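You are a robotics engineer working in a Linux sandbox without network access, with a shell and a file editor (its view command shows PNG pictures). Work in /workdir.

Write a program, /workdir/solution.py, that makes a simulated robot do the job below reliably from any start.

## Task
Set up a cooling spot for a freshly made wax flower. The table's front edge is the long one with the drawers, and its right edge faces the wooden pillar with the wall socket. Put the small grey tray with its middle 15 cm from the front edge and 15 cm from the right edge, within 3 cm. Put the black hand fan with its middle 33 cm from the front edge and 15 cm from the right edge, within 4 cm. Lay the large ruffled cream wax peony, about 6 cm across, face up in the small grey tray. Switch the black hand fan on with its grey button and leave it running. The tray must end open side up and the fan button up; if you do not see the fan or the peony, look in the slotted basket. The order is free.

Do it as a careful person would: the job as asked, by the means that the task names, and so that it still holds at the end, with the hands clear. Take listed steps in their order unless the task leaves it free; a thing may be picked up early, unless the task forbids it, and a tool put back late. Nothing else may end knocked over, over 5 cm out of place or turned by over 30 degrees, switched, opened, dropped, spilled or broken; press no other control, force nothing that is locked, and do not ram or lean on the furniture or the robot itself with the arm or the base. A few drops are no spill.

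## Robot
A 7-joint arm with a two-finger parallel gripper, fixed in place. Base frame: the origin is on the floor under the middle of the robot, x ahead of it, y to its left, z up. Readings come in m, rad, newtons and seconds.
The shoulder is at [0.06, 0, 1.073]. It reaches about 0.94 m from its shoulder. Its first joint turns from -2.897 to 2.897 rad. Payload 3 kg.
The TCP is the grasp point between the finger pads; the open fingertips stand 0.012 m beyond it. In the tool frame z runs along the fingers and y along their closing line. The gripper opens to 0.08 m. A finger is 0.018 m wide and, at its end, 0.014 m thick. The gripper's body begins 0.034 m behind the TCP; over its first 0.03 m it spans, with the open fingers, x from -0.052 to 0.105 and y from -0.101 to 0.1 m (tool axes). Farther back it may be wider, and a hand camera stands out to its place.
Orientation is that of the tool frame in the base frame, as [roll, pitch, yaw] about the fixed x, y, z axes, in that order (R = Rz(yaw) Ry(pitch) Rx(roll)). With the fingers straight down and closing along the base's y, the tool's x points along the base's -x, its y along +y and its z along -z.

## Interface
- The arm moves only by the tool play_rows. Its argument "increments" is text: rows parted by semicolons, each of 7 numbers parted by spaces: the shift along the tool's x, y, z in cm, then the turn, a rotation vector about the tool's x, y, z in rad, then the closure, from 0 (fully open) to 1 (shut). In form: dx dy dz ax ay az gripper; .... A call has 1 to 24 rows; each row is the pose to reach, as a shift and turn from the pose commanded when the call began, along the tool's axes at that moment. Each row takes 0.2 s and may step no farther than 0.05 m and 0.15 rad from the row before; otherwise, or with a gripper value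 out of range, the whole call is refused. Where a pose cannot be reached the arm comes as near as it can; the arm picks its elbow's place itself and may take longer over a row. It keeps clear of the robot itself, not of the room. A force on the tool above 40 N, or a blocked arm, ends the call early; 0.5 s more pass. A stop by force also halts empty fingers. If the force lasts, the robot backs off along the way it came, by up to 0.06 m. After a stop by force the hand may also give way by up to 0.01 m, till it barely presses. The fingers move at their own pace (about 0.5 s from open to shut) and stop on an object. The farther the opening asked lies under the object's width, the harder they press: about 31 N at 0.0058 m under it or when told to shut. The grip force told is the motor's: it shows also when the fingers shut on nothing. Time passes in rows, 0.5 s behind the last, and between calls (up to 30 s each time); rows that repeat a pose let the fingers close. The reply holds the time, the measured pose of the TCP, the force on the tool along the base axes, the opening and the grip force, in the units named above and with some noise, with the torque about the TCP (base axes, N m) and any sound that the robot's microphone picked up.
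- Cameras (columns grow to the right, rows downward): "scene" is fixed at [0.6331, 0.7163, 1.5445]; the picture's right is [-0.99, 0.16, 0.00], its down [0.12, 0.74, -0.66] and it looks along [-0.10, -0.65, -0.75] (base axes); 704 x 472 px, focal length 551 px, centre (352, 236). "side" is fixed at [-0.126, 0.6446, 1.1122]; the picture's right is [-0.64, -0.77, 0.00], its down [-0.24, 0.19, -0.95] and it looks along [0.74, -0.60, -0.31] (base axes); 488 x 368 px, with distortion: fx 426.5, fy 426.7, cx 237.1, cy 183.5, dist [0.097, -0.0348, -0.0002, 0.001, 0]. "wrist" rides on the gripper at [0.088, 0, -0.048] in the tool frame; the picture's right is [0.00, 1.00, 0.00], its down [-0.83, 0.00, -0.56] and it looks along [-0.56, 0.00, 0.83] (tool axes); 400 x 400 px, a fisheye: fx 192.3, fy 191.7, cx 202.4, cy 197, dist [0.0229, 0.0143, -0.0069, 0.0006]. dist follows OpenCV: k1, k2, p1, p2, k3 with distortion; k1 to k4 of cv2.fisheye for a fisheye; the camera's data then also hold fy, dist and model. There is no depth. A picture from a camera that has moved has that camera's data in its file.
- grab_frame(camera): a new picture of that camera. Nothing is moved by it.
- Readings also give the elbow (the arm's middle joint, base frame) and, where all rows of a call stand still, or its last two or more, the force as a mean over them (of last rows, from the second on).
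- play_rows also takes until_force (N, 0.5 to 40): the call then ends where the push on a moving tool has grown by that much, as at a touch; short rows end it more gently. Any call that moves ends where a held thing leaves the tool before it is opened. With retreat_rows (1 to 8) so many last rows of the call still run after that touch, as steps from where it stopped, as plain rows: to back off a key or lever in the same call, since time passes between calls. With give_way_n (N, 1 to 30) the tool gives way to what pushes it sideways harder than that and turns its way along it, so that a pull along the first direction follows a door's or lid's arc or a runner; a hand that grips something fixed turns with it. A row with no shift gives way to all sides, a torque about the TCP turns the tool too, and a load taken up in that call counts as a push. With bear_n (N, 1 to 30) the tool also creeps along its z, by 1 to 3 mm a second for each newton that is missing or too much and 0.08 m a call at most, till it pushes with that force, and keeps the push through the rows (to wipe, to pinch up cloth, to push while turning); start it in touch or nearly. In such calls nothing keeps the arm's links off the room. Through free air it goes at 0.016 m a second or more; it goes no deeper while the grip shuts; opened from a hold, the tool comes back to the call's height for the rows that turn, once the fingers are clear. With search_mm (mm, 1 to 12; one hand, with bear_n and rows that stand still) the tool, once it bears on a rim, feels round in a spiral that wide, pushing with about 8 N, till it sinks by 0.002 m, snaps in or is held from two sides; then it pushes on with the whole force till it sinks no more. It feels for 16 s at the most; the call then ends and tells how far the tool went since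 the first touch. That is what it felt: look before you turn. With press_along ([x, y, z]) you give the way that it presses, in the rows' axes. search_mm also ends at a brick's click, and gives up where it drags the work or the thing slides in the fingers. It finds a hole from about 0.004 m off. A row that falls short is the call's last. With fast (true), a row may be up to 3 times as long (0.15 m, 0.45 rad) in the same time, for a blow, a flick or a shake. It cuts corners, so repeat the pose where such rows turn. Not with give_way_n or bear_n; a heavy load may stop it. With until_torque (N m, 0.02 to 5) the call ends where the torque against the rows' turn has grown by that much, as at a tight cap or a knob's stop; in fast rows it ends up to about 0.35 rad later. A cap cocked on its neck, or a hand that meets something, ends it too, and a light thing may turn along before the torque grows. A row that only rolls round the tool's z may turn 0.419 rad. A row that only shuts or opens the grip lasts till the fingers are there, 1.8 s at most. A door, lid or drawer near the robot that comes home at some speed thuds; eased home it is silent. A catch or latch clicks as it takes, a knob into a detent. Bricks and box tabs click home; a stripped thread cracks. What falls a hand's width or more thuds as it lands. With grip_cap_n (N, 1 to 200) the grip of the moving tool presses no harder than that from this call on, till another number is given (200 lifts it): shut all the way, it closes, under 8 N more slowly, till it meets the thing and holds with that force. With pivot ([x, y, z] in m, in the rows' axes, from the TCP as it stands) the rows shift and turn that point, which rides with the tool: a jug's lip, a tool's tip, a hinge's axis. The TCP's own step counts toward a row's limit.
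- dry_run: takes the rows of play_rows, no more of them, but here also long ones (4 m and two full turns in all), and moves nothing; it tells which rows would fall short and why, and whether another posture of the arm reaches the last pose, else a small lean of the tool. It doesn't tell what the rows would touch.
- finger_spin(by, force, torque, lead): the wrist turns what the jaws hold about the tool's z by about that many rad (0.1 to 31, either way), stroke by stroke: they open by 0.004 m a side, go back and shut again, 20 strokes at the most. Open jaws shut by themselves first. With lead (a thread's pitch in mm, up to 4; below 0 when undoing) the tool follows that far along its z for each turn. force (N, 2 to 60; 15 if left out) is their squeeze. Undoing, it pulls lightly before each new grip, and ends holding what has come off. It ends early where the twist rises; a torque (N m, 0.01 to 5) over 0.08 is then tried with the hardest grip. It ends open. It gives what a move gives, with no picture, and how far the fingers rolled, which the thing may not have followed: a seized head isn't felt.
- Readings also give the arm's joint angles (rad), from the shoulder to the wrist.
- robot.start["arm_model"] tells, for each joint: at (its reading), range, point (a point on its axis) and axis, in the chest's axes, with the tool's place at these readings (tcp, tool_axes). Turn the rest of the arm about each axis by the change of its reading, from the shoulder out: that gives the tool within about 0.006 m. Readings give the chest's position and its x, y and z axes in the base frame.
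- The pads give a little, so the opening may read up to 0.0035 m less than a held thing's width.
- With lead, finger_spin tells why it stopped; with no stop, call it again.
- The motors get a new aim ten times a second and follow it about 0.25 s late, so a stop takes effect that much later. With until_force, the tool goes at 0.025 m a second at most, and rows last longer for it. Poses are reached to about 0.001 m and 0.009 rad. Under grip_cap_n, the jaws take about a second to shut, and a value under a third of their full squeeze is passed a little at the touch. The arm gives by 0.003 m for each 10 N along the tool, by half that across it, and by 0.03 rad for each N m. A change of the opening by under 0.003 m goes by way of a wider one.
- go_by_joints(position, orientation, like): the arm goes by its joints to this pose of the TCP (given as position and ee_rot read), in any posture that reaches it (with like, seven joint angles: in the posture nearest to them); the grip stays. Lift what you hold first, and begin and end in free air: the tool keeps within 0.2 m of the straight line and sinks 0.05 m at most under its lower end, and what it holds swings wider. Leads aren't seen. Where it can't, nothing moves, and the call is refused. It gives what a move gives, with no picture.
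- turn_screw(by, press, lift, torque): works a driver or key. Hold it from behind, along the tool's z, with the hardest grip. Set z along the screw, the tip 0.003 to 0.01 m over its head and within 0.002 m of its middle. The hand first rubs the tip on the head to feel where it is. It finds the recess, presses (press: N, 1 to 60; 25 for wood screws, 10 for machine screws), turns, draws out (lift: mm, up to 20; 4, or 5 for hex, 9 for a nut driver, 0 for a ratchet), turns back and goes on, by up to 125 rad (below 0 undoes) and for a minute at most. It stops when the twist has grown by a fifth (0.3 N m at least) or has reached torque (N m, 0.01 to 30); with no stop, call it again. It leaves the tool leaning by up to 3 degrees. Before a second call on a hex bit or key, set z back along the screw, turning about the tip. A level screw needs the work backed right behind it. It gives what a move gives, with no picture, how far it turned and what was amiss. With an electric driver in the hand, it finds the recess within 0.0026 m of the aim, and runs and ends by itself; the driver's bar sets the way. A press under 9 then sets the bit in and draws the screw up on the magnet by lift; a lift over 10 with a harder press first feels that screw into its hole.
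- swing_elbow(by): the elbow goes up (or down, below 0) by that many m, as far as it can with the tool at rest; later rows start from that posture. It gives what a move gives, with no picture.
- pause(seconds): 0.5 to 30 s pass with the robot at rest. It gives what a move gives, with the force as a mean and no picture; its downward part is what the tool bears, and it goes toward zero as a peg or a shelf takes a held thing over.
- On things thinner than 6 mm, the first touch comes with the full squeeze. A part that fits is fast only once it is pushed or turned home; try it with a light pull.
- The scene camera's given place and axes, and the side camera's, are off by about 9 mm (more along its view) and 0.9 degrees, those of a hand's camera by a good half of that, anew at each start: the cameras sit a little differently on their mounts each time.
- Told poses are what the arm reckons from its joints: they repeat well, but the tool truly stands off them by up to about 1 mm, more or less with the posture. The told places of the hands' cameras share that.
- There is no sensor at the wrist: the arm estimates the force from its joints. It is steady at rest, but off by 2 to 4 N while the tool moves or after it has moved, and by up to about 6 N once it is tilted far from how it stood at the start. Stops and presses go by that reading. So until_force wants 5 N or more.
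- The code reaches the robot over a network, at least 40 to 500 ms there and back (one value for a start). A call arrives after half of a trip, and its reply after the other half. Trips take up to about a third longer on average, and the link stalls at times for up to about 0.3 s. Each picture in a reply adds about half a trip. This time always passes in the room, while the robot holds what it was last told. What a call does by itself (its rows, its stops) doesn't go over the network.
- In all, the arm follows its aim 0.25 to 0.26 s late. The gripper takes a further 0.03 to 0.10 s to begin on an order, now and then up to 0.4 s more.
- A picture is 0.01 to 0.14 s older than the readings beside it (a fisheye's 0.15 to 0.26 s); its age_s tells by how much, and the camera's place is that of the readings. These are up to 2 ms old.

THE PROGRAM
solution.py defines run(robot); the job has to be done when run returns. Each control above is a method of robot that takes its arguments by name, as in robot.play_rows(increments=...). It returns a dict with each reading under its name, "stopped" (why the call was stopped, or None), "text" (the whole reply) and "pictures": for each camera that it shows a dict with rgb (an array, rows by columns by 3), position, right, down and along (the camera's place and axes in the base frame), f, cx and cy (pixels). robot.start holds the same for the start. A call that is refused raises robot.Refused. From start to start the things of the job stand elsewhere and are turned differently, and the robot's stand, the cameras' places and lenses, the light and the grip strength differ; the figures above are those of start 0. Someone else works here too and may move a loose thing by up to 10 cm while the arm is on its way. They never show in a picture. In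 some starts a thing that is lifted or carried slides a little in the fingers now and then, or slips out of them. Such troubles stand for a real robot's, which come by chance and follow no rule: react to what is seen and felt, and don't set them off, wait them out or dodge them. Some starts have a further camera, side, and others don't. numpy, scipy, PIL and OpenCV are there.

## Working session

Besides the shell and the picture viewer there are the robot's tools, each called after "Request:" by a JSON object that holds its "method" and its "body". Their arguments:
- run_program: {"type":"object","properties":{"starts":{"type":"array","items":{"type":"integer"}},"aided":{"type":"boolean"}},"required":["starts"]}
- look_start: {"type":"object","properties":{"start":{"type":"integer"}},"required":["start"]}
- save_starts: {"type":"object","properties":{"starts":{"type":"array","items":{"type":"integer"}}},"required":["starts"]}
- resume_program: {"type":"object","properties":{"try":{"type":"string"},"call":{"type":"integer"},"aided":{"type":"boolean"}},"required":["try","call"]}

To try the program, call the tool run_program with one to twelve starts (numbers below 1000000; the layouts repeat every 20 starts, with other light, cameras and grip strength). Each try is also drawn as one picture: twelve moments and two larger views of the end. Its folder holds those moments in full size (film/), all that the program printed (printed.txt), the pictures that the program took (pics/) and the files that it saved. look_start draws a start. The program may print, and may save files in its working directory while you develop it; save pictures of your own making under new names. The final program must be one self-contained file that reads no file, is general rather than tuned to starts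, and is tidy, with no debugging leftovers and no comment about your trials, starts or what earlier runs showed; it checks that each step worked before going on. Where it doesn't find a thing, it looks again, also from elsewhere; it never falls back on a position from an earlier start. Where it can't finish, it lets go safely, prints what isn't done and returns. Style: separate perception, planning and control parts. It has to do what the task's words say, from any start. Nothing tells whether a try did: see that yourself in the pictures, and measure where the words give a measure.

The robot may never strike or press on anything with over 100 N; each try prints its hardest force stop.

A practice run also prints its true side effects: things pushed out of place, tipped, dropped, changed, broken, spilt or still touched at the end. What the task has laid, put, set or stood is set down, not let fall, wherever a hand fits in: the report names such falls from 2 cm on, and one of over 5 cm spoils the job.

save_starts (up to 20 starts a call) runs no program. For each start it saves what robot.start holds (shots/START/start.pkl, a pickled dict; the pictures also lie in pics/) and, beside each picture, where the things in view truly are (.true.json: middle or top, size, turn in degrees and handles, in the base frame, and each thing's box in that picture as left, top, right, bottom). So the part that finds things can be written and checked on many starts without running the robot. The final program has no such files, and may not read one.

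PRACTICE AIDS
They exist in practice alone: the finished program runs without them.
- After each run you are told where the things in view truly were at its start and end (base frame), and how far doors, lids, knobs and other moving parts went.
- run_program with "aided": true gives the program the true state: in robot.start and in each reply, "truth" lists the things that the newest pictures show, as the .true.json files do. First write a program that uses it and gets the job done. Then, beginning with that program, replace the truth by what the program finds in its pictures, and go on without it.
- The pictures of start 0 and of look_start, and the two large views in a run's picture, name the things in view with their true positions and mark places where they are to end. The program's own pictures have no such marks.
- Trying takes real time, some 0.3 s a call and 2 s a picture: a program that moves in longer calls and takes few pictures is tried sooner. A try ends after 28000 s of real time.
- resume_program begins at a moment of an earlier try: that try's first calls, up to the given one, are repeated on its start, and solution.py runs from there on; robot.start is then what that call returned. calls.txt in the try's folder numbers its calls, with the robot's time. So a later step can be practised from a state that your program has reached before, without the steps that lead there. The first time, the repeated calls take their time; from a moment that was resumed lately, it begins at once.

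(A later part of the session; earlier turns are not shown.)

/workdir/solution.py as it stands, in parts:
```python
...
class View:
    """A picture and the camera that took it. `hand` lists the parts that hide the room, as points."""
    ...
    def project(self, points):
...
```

View /tmp/ends.png

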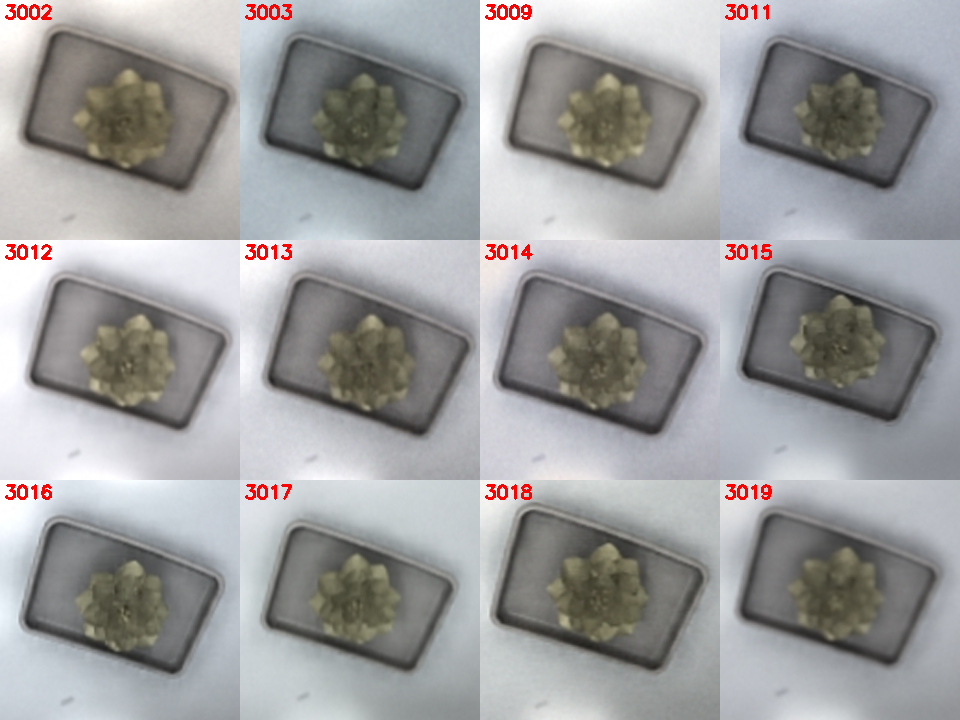

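Request:
{"method": "run_program", "body": {"starts": [4000,4001,4004,4005,4006,4007,4008,4010]}}

```text
start 4000: the program ran to its end; ended at 352 s after 246 calls; force stops 0; side effects: none; picture: runs/028_start4000/film.png
truly, at the start (base frame, m): small weighing tray middle [0.515, 0.376, 0.766], turned -109.0 degrees; white desk top top [0.49, 0.25, 0.76], turned -90.0 degrees; black hand fan middle [0.801, 0.242, 0.831], turned -103.0 degrees; large wax peony middle [0.799, 0.129, 0.826], turned -70.0 degrees; small weighing tray top [0.515, 0.376, 0.763], turned -109.0 degrees; black hand fan button middle [0.802, 0.247, 0.829], slid to -0.0 (shut 0.0, open 0.002)
truly, at the end (base frame, m): small weighing tray middle [0.431, 0.205, 0.766], turned -109.0 degrees; white desk top top [0.49, 0.25, 0.76], turned -90.0 degrees; black hand fan middle [0.611, 0.208, 0.783], turned -110.0 degrees; large wax peony middle [0.431, 0.203, 0.778], turned -10.0 degrees; small weighing tray top [0.431, 0.205, 0.763], turned -109.0 degrees; black hand fan button middle [0.613, 0.214, 0.781], slid to -0.0 (shut 0.0, open 0.002); black hand fan rotor middle [0.628, 0.256, 0.796], turned to 1748617.1 degrees (shut 0.0, open 360.0); small five-petal silicone mould middle [0.76, 0.142, 0.798], turned -90.0 degrees; blue hand fan button middle [0.762, 0.237, 0.808], slid to -0.0 (shut 0.0, open 0.002); stick box middle [0.76, 0.173, 0.775], turned -90.0 degrees; blue hand fan middle [0.761, 0.246, 0.792], turned -87.0 degrees; blue hand fan rotor middle [0.759, 0.285, 0.803], turned to 0.0 degrees (shut 0.0, open 360.0); slotted basket middle [0.781, 0.212, 0.795], turned -90.0 degrees; wick tab box middle [0.812, 0.129, 0.788], turned -90.0 degrees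; seven-petal silicone mould middle [0.634, 0.398, 0.771], turned -75.0 degrees; wick box middle [0.812, 0.239, 0.786], turned -90.0 degrees
truly, parts that move: black hand fan button slides from 0 (shut) to 2 (open) mm: -0 at the start, -0 to 1.1 on the way, -0 at the end; tare button slides from 0 (shut) to 2 (open) mm: -0 at the start, -0 to -0 on the way, -0 at the end; scale power button slides from 0 (shut) to 2 (open) mm: -0 at the start, -0 to -0 on the way, -0 at the end; blue hand fan button slides from 0 (shut) to 2 (open) mm: -0 at the start, -0 to -0 on the way, -0 at the end; blue hand fan rotor turns from 0 (shut) to 360 (open) degrees: 0 at the start, 0 to 0 on the way, 0 at the end; black hand fan rotor turns from 0 (shut) to 360 (open) degrees: 0 at the start, 0 to 1.74862e+06 on the way, 1.74862e+06 at the end; drawer lock turns from 0 (shut) to 90 (open) degrees: -0 at the start, -0 to -0 on the way, -0 at the end; lockable drawer slides from 0 (shut) to 330 (open) mm: 0 at the start, 0 to 0 on the way, 0 at the end
All done.

start 4001: the program ran to its end; ended at 335 s after 245 calls; force stops 0; side effects: none; picture: runs/028_start4001/film.png
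truly, at the start (base frame, m): small weighing tray middle [0.044, 0.69, 0.766], turned -64.0 degrees; white desk top top [0.099, 0.594, 0.76], turned -45.0 degrees; black hand fan middle [0.324, 0.808, 0.831], turned -58.0 degrees; large wax peony middle [0.403, 0.727, 0.826], turned -25.0 degrees; small weighing tray top [0.044, 0.69, 0.763], turned -64.0 degrees
truly, at the end (base frame, m): small weighing tray middle [0.088, 0.522, 0.766], turned -65.0 degrees; white desk top top [0.099, 0.594, 0.76], turned -45.0 degrees; black hand fan middle [0.211, 0.65, 0.783], turned -76.0 degrees; large wax peony middle [0.088, 0.522, 0.778], turned 38.0 degrees; small weighing tray top [0.088, 0.522, 0.763], turned -65.0 degrees; black hand fan rotor middle [0.199, 0.699, 0.796], turned to 1719315.2 degrees (shut 0.0, open 360.0); small five-petal silicone mould middle [0.366, 0.708, 0.798], turned -45.0 degrees; blue hand fan button middle [0.3, 0.777, 0.808], slid to -0.0 (shut 0.0, open 0.002); stick box middle [0.344, 0.73, 0.775], turned -45.0 degrees; blue hand fan middle [0.294, 0.783, 0.792], turned -42.0 degrees; blue hand fan rotor middle [0.265, 0.809, 0.803], turned to 0.0 degrees (shut 0.0, open 360.0); slotted basket middle [0.332, 0.773, 0.795], turned -45.0 degrees; wick tab box middle [0.41, 0.738, 0.788], turned -45.0 degrees; seven-petal silicone mould middle [0.096, 0.8, 0.771], turned -30.0 degrees; wick box middle [0.334, 0.814, 0.786], turned -45.0 degrees; scale power button middle [0.0, 0.786, 0.784], slid to -0.0 (shut 0.0, open 0.002)
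truly, parts that move: tare button slides from 0 (shut) to 2 (open) mm: -0 at the start, -0 to -0 on the way, -0 at the end; scale power button slides from 0 (shut) to 2 (open) mm: -0 at the start, -0 to -0 on the way, -0 at the end; blue hand fan button slides from 0 (shut) to 2 (open) mm: -0 at the start, -0 to -0 on the way, -0 at the end; blue hand fan rotor turns from 0 (shut) to 360 (open) degrees: 0 at the start, 0 to 0 on the way, 0 at the end; black hand fan rotor turns from 0 (shut) to 360 (open) degrees: 0 at the start, 0 to 1.71932e+06 on the way, 1.71932e+06 at the end; black hand fan button slides from 0 (shut) to 2 (open) mm: -0 at the start, -0 to 1.2 on the way, -0 at the end
All done.

start 4004: the program ran to its end; ended at 409 s after 280 calls; force stops 0; side effects: none; picture: runs/028_start4004/film.png
truly, at the start (base frame, m): small weighing tray middle [0.49, 0.35, 0.766], turned -109.0 degrees; white desk top top [0.49, 0.25, 0.76], turned -90.0 degrees; black hand fan middle [0.801, 0.242, 0.831], turned -103.0 degrees; large wax peony middle [0.799, 0.129, 0.826], turned -70.0 degrees; small weighing tray top [0.49, 0.35, 0.763], turned -109.0 degrees
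truly, at the end (base frame, m): small weighing tray middle [0.435, 0.207, 0.766], turned -110.0 degrees; white desk top top [0.49, 0.25, 0.76], turned -90.0 degrees; black hand fan middle [0.612, 0.208, 0.783], turned -110.0 degrees; large wax peony middle [0.434, 0.205, 0.778], turned -3.0 degrees; small weighing tray top [0.435, 0.207, 0.763], turned -110.0 degrees; black hand fan rotor middle [0.629, 0.255, 0.796], turned to 1871984.0 degrees (shut 0.0, open 360.0); small five-petal silicone mould middle [0.76, 0.142, 0.798], turned -90.0 degrees; blue hand fan button middle [0.762, 0.237, 0.808], slid to -0.0 (shut 0.0, open 0.002); stick box middle [0.76, 0.173, 0.775], turned -90.0 degrees; blue hand fan middle [0.761, 0.246, 0.792], turned -87.0 degrees; blue hand fan rotor middle [0.759, 0.285, 0.803], turned to 0.0 degrees (shut 0.0, open 360.0); slotted basket middle [0.781, 0.212, 0.795], turned -90.0 degrees; wick tab box middle [0.812, 0.134, 0.788], turned -90.0 degrees; seven-petal silicone mould middle [0.634, 0.398, 0.771], turned -75.0 degrees; wick box middle [0.813, 0.242, 0.786], turned -90.0 degrees; scale power button middle [0.556, 0.455, 0.784], slid to -0.0 (shut 0.0, open 0.002)
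truly, parts that move: tare button slides from 0 (shut) to 2 (open) mm: -0 at the start, -0 to -0 on the way, -0 at the end; scale power button slides from 0 (shut) to 2 (open) mm: -0 at the start, -0 to -0 on the way, -0 at the end; blue hand fan button slides from 0 (shut) to 2 (open) mm: -0 at the start, -0 to -0 on the way, -0 at the end; blue hand fan rotor turns from 0 (shut) to 360 (open) degrees: 0 at the start, 0 to 0 on the way, 0 at the end; black hand fan rotor turns from 0 (shut) to 360 (open) degrees: 0 at the start, 0 to 1.87198e+06 on the way, 1.87198e+06 at the end; drawer lock turns from 0 (shut) to 90 (open) degrees: -0 at the start, -0 to -0 on the way, -0 at the end; black hand fan button slides from 0 (shut) to 2 (open) mm: -0 at the start, -0 to 1.1 on the way, -0 at the end; lockable drawer slides from 0 (shut) to 330 (open) mm: 0 at the start, 0 to 0 on the way, 0 at the end
place_tray: the fingers met something on their way to the tray
All done.

start 4005: the program ran to its end; ended at 338 s after 246 calls; force stops 0; side effects: none; picture: runs/028_start4005/film.png
truly, at the start (base frame, m): small weighing tray middle [0.497, 0.427, 0.766], turned -109.0 degrees; white desk top top [0.49, 0.3, 0.76], turned -90.0 degrees; black hand fan middle [0.801, 0.292, 0.831], turned -103.0 degrees; large wax peony middle [0.799, 0.179, 0.826], turned -70.0 degrees; small weighing tray top [0.497, 0.427, 0.763], turned -109.0 degrees; black hand fan button middle [0.802, 0.297, 0.829], slid to -0.0 (shut 0.0, open 0.002); tare button middle [0.45, 0.504, 0.783], slid to -0.0 (shut 0.0, open 0.002); scale power button middle [0.556, 0.505, 0.784], slid to -0.0 (shut 0.0, open 0.002); digital scale middle [0.5, 0.602, 0.78],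 turned 0.0 degrees; seven-petal silicone mould middle [0.634, 0.448, 0.771], turned -75.0 degrees; lockable drawer middle [0.444, 0.483, 0.64], slid to 0.0 (shut 0.0, open 0.33)
truly, at the end (base frame, m): small weighing tray middle [0.436, 0.257, 0.766], turned -110.0 degrees; white desk top top [0.49, 0.3, 0.76], turned -90.0 degrees; black hand fan middle [0.613, 0.258, 0.783], turned -100.0 degrees; large wax peony middle [0.436, 0.255, 0.778], turned -3.0 degrees; small weighing tray top [0.436, 0.257, 0.763], turned -110.0 degrees; black hand fan button middle [0.614, 0.264, 0.781], slid to -0.0 (shut 0.0, open 0.002); black hand fan rotor middle [0.622, 0.308, 0.796], turned to 1671722.7 degrees (shut 0.0, open 360.0); small five-petal silicone mould middle [0.76, 0.192, 0.798], turned -90.0 degrees; blue hand fan button middle [0.762, 0.288, 0.808], slid to -0.0 (shut 0.0, open 0.002); stick box middle [0.76, 0.223, 0.775], turned -90.0 degrees; blue hand fan middle [0.761, 0.296, 0.792], turned -87.0 degrees; blue hand fan rotor middle [0.759, 0.335, 0.803], turned to -0.0 degrees (shut 0.0, open 360.0); slotted basket middle [0.781, 0.262, 0.795], turned -90.0 degrees; wick tab box middle [0.813, 0.185, 0.788], turned -91.0 degrees; seven-petal silicone mould middle [0.634, 0.448, 0.771], turned -75.0 degrees; wick box middle [0.812, 0.293, 0.786], turned -90.0 degrees
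truly, parts that move: black hand fan button slides from 0 (shut) to 2 (open) mm: -0 at the start, -0 to 1.1 on the way, -0 at the end; tare button slides from 0 (shut) to 2 (open) mm: -0 at the start, -0 to -0 on the way, -0 at the end; scale power button slides from 0 (shut) to 2 (open) mm: -0 at the start, -0 to -0 on the way, -0 at the end; lockable drawer slides from 0 (shut) to 330 (open) mm: 0 at the start, 0 to 0 on the way, 0 at the end; blue hand fan button slides from 0 (shut) to 2 (open) mm: -0 at the start, -0 to -0 on the way, -0 at the end; blue hand fan rotor turns from 0 (shut) to 360 (open) degrees: 0 at the start, 0 to 0 on the way, -0 at the end; black hand fan rotor turns from 0 (shut) to 360 (open) degrees: 0 at the start, 0 to 1.67172e+06 on the way, 1.67172e+06 at the end
All done.

start 4006: the program ran to its end; ended at 350 s after 247 calls; force stops 0; side effects: none; picture: runs/028_start4006/film.png
truly, at the start (base frame, m): small weighing tray middle [0.517, 0.41, 0.766], turned -109.0 degrees; white desk top top [0.49, 0.3, 0.76], turned -90.0 degrees; black hand fan middle [0.801, 0.292, 0.831], turned -103.0 degrees; large wax peony middle [0.799, 0.179, 0.826], turned -70.0 degrees; small weighing tray top [0.517, 0.41, 0.763], turned -109.0 degrees; black hand fan button middle [0.802, 0.298, 0.829], slid to -0.0 (shut 0.0, open 0.002); tare button middle [0.45, 0.504, 0.783], slid to -0.0 (shut 0.0, open 0.002); drawer lock middle [0.296, 0.48, 0.712], turned to -0.0 degrees (shut 0.0, open 90.0); digital scale middle [0.5, 0.603, 0.78], turned 0.0 degrees; scale power button middle [0.556, 0.505, 0.784], slid to -0.0 (shut 0.0, open 0.002); lockable drawer middle [0.444, 0.484, 0.64], slid to 0.0 (shut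 0.0, open 0.33); five-petal silicone mould middle [0.37, 0.825, 0.776], turned -90.0 degrees
truly, at the end (base frame, m): small weighing tray middle [0.431, 0.257, 0.766], turned -110.0 degrees; white desk top top [0.49, 0.3, 0.76], turned -90.0 degrees; black hand fan middle [0.611, 0.256, 0.783], turned -110.0 degrees; large wax peony middle [0.43, 0.255, 0.778], turned -10.0 degrees; small weighing tray top [0.431, 0.257, 0.763], turned -110.0 degrees; black hand fan rotor middle [0.628, 0.303, 0.796], turned to 1753283.0 degrees (shut 0.0, open 360.0); small five-petal silicone mould middle [0.759, 0.192, 0.798], turned -90.0 degrees; blue hand fan button middle [0.761, 0.287, 0.808], slid to -0.0 (shut 0.0, open 0.002); stick box middle [0.76, 0.223, 0.775], turned -90.0 degrees; blue hand fan middle [0.761, 0.296, 0.792], turned -87.0 degrees; blue hand fan rotor middle [0.759, 0.335, 0.803], turned to 0.0 degrees (shut 0.0, open 360.0); slotted basket middle [0.781, 0.262, 0.795], turned -90.0 degrees; wick tab box middle [0.812, 0.179, 0.788], turned -90.0 degrees; seven-petal silicone mould middle [0.634, 0.448, 0.771], turned -75.0 degrees; wick box middle [0.812, 0.289, 0.786], turned -90.0 degrees; scale power button middle [0.556, 0.505, 0.784], slid to -0.0 (shut 0.0, open 0.002)
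truly, parts that move: black hand fan button slides from 0 (shut) to 2 (open) mm: -0 at the start, -0 to 1.2 on the way, -0 at the end; tare button slides from 0 (shut) to 2 (open) mm: -0 at the start, -0 to -0 on the way, -0 at the end; drawer lock turns from 0 (shut) to 90 (open) degrees: -0 at the start, -0 to -0 on the way, -0 at the end; scale power button slides from 0 (shut) to 2 (open) mm: -0 at the start, -0 to -0 on the way, -0 at the end; lockable drawer slides from 0 (shut) to 330 (open) mm: 0 at the start, 0 to 0 on the way, 0 at the end; blue hand fan button slides from 0 (shut) to 2 (open) mm: -0 at the start, -0 to -0 on the way, -0 at the end; blue hand fan rotor turns from 0 (shut) to 360 (open) degrees: 0 at the start, 0 to 0 on the way, 0 at the end; black hand fan rotor turns from 0 (shut) to 360 (open) degrees: 0 at the start, 0 to 1.75328e+06 on the way, 1.75328e+06 at the end
All done.

start 4007: the program ran to its end; ended at 394 s after 246 calls; force stops 0; side effects: none; picture: runs/028_start4007/film.png
truly, at the start (base frame, m): small weighing tray middle [0.516, 0.356, 0.766], turned -109.0 degrees; white desk top top [0.49, 0.25, 0.76], turned -90.0 degrees; black hand fan middle [0.801, 0.242, 0.831], turned -103.0 degrees; large wax peony middle [0.799, 0.129, 0.826], turned -70.0 degrees; small weighing tray top [0.516, 0.356, 0.763], turned -109.0 degrees; black hand fan button middle [0.802, 0.248, 0.829], slid to -0.0 (shut 0.0, open 0.002); tare button middle [0.45, 0.454, 0.783], slid to -0.0 (shut 0.0, open 0.002); drawer lock middle [0.296, 0.43, 0.712], turned to -0.0 degrees (shut 0.0, open 90.0); scale power button middle [0.556, 0.455, 0.784], slid to -0.0 (shut 0.0, open 0.002); digital scale middle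 [0.5, 0.553, 0.78], turned 0.0 degrees
truly, at the end (base frame, m): small weighing tray middle [0.432, 0.207, 0.766], turned -109.0 degrees; white desk top top [0.49, 0.25, 0.76], turned -90.0 degrees; black hand fan middle [0.611, 0.207, 0.783], turned -110.0 degrees; large wax peony middle [0.432, 0.206, 0.778], turned -10.0 degrees; small weighing tray top [0.432, 0.207, 0.763], turned -109.0 degrees; black hand fan rotor middle [0.629, 0.255, 0.796], turned to 2091282.2 degrees (shut 0.0, open 360.0); small five-petal silicone mould middle [0.76, 0.142, 0.798], turned -90.0 degrees; blue hand fan button middle [0.761, 0.237, 0.808], slid to -0.0 (shut 0.0, open 0.002); stick box middle [0.76, 0.173, 0.775], turned -90.0 degrees; blue hand fan middle [0.761, 0.246, 0.792], turned -87.0 degrees; blue hand fan rotor middle [0.759, 0.285, 0.803], turned to 0.0 degrees (shut 0.0, open 360.0); slotted basket middle [0.781, 0.212, 0.795], turned -90.0 degrees; wick tab box middle [0.812, 0.129, 0.788], turned -90.0 degrees; seven-petal silicone mould middle [0.634, 0.398, 0.771], turned -75.0 degrees; wick box middle [0.812, 0.239, 0.786], turned -90.0 degrees; scale power button middle [0.556, 0.455, 0.784], slid to -0.0 (shut 0.0, open 0.002)
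truly, parts that move: black hand fan button slides from 0 (shut) to 2 (open) mm: -0 at the start, -0 to 1 on the way, -0 at the end; tare button slides from 0 (shut) to 2 (open) mm: -0 at the start, -0 to -0 on the way, -0 at the end; drawer lock turns from 0 (shut) to 90 (open) degrees: -0 at the start, -0 to -0 on the way, -0 at the end; scale power button slides from 0 (shut) to 2 (open) mm: -0 at the start, -0 to -0 on the way, -0 at the end; blue hand fan button slides from 0 (shut) to 2 (open) mm: -0 at the start, -0 to -0 on the way, -0 at the end; blue hand fan rotor turns from 0 (shut) to 360 (open) degrees: 0 at the start, 0 to 0 on the way, 0 at the end; black hand fan rotor turns from 0 (shut) to 360 (open) degrees: 0 at the start, 0 to 2.09128e+06 on the way, 2.09128e+06 at the end; lockable drawer slides from 0 (shut) to 330 (open) mm: 0 at the start, 0 to 0 on the way, 0 at the end
All done.

start 4008: the program ran to its end; ended at 399 s after 266 calls; force stops 0; side effects: none; picture: runs/028_start4008/film.png
truly, at the start (base frame, m): small weighing tray middle [0.552, 0.408, 0.766], turned -109.0 degrees; white desk top top [0.54, 0.3, 0.76], turned -90.0 degrees; black hand fan middle [0.851, 0.292, 0.831], turned -103.0 degrees; large wax peony middle [0.849, 0.179, 0.826], turned -70.0 degrees; small weighing tray top [0.552, 0.408, 0.763], turned -109.0 degrees
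truly, at the end (base frame, m): small weighing tray middle [0.482, 0.258, 0.766], turned -110.0 degrees; white desk top top [0.54, 0.3, 0.76], turned -90.0 degrees; black hand fan middle [0.661, 0.259, 0.783], turned -130.0 degrees; large wax peony middle [0.481, 0.259, 0.778], turned 0.0 degrees; small weighing tray top [0.482, 0.258, 0.763], turned -110.0 degrees; black hand fan rotor middle [0.693, 0.297, 0.796], turned to 1876090.0 degrees (shut 0.0, open 360.0); small five-petal silicone mould middle [0.81, 0.192, 0.798], turned -90.0 degrees; blue hand fan button middle [0.812, 0.287, 0.808], slid to -0.0 (shut 0.0, open 0.002); stick box middle [0.81, 0.223, 0.775], turned -90.0 degrees; blue hand fan middle [0.811, 0.296, 0.792], turned -87.0 degrees; blue hand fan rotor middle [0.809, 0.335, 0.803], turned to -0.0 degrees (shut 0.0, open 360.0); slotted basket middle [0.831, 0.262, 0.795], turned -90.0 degrees; wick tab box middle [0.862, 0.181, 0.788], turned -90.0 degrees; seven-petal silicone mould middle [0.684, 0.448, 0.771], turned -75.0 degrees; wick box middle [0.861, 0.289, 0.786], turned -91.0 degrees; scale power button middle [0.606, 0.505, 0.784], slid to -0.0 (shut 0.0, open 0.002)
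truly, parts that move: tare button slides from 0 (shut) to 2 (open) mm: -0 at the start, -0 to -0 on the way, -0 at the end; scale power button slides from 0 (shut) to 2 (open) mm: -0 at the start, -0 to -0 on the way, -0 at the end; drawer lock turns from 0 (shut) to 90 (open) degrees: -0 at the start, -0 to -0 on the way, -0 at the end; lockable drawer slides from 0 (shut) to 330 (open) mm: 0 at the start, 0 to 0 on the way, 0 at the end; black hand fan button slides from 0 (shut) to 2 (open) mm: -0 at the start, -0 to 1 on the way, -0 at the end; blue hand fan rotor turns from 0 (shut) to 360 (open) degrees: 0 at the start, 0 to 0 on the way, -0 at the end; blue hand fan button slides from 0 (shut) to 2 (open) mm: -0 at the start, -0 to -0 on the way, -0 at the end; black hand fan rotor turns from 0 (shut) to 360 (open) degrees: 0 at the start, 0 to 1.87609e+06 on the way, 1.87609e+06 at the end
place_fan: stopped in row 5: the held thing left the tool; the commanded pose is now the measured one
All done.

start 4010: the program ran to its end; ended at 366 s after 247 calls; force stops 0; side effects: none; picture: runs/028_start4010/film.png
truly, at the start (base frame, m): small weighing tray middle [0.511, 0.367, 0.766], turned -109.0 degrees; white desk top top [0.49, 0.25, 0.76], turned -90.0 degrees; black hand fan middle [0.801, 0.242, 0.831], turned -103.0 degrees; large wax peony middle [0.799, 0.129, 0.826], turned -70.0 degrees; small weighing tray top [0.511, 0.367, 0.763], turned -109.0 degrees; black hand fan button middle [0.802, 0.247, 0.829], slid to -0.0 (shut 0.0, open 0.002); drawer lock middle [0.296, 0.43, 0.712], turned to -0.0 degrees (shut 0.0, open 90.0); tare button middle [0.45, 0.454, 0.783], slid to -0.0 (shut 0.0, open 0.002)
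truly, at the end (base frame, m): small weighing tray middle [0.428, 0.209, 0.766], turned -110.0 degrees; white desk top top [0.49, 0.25, 0.76], turned -90.0 degrees; black hand fan middle [0.607, 0.211, 0.783], turned -113.0 degrees; large wax peony middle [0.428, 0.209, 0.778], turned 3.0 degrees; small weighing tray top [0.428, 0.209, 0.763], turned -110.0 degrees; black hand fan button middle [0.609, 0.217, 0.781], slid to -0.0 (shut 0.0, open 0.002); black hand fan rotor middle [0.627, 0.258, 0.796], turned to 1806847.7 degrees (shut 0.0, open 360.0); small five-petal silicone mould middle [0.758, 0.137, 0.798], turned -90.0 degrees; blue hand fan button middle [0.762, 0.237, 0.808], slid to -0.0 (shut 0.0, open 0.002); stick box middle [0.759, 0.173, 0.775], turned -90.0 degrees; blue hand fan middle [0.761, 0.246, 0.792], turned -87.0 degrees; blue hand fan rotor middle [0.759, 0.285, 0.803], turned to -0.0 degrees (shut 0.0, open 360.0); slotted basket middle [0.781, 0.212, 0.795], turned -90.0 degrees; wick tab box middle [0.812, 0.129, 0.788], turned -90.0 degrees; seven-petal silicone mould middle [0.634, 0.398, 0.771], turned -75.0 degrees; wick box middle [0.812, 0.239, 0.786], turned -90.0 degrees
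truly, parts that move: black hand fan button slides from 0 (shut) to 2 (open) mm: -0 at the start, -0 to 1 on the way, -0 at the end; drawer lock turns from 0 (shut) to 90 (open) degrees: -0 at the start, -0 to -0 on the way, -0 at the end; tare button slides from 0 (shut) to 2 (open) mm: -0 at the start, -0 to -0 on the way, -0 at the end; scale power button slides from 0 (shut) to 2 (open) mm: -0 at the start, -0 to -0 on the way, -0 at the end; blue hand fan button slides from 0 (shut) to 2 (open) mm: -0 at the start, -0 to -0 on the way, -0 at the end; blue hand fan rotor turns from 0 (shut) to 360 (open) degrees: 0 at the start, 0 to 0 on the way, -0 at the end; black hand fan rotor turns from 0 (shut) to 360 (open) degrees: 0 at the start, 0 to 1.80685e+06 on the way, 1.80685e+06 at the end; lockable drawer slides from 0 (shut) to 330 (open) mm: 0 at the start, 0 to 0 on the way, 0 at the end
All done.
```

```bash
cd /workdir && cmp solution.py runs/028_start4010/solution.py && echo same; python3 - <<'E'
import glob,json,sys,numpy as np,cv2
sys.path.insert(0,'/workdir')
import solution as S
end={4000:(.431,.205),4001:(.088,.522),4004:(.435,.207),4005:(.436,.257),4006:(.431,.257),4007:(.432,.207),4008:(.482,.258),4010:(.428,.209)}
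tiles=[]
for s,t in end.items():
    pics=sorted(glob.glob(f'runs/028_start{s}/pics/*wrist.png'))[-15:]
    p=min(pics,key=lambda p:np.linalg.norm(np.subtract(json.load(open(p[:-4]+'.json'))['position'],[*t,.78])))
    d=json.load(open(p[:-4]+'.json')); im=cv2.imread(p); d['rgb']=im[...,::-1]
    u=S.View(d).project(np.array([*t,.775]))
    tile=cv2.resize(cv2.getRectSubPix(im,(130,130),tuple(map(float,u))),(190,190),interpolation=cv2.INTER_CUBIC)
    cv2.putText(tile,str(s),(4,18),0,0.6,(0,0,255),2); tiles.append(np.hstack([tile,cv2.imread(pics[-1])[115:305,:350]]))
cv2.imwrite('/tmp/ends2.png',np.vstack([np.hstack(tiles[i:i+2]) for i in (0,2,4,6)]))
E
```

```text
same
```

View /tmp/ends2.png

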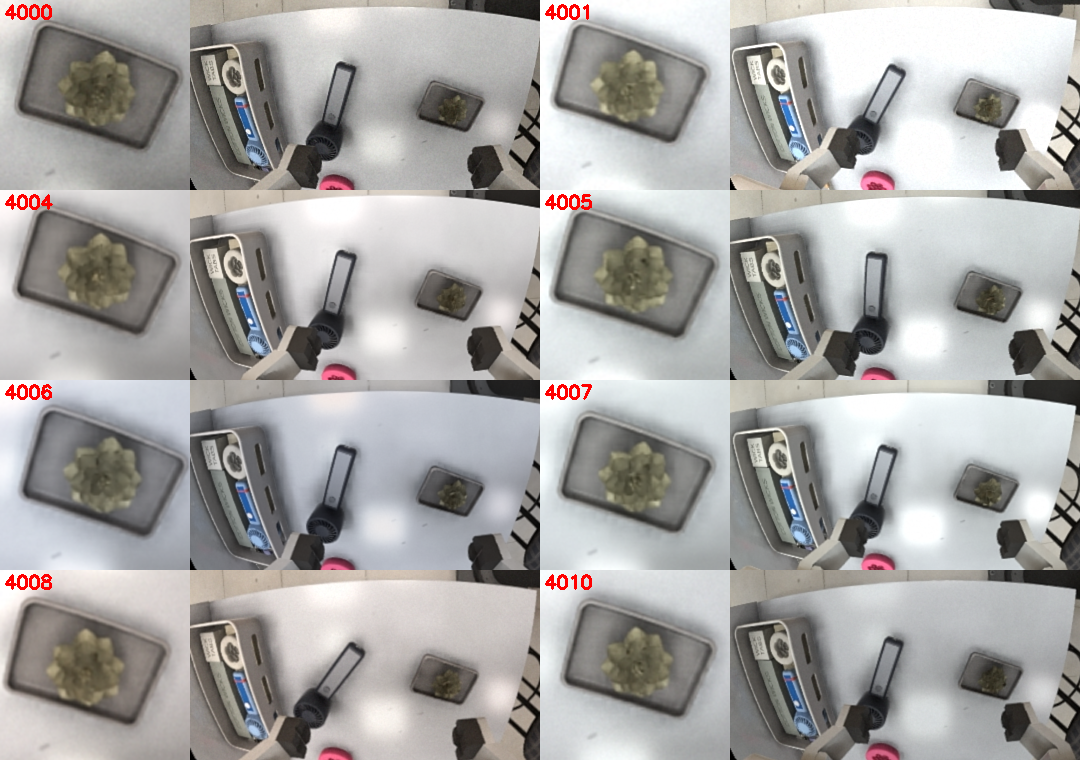

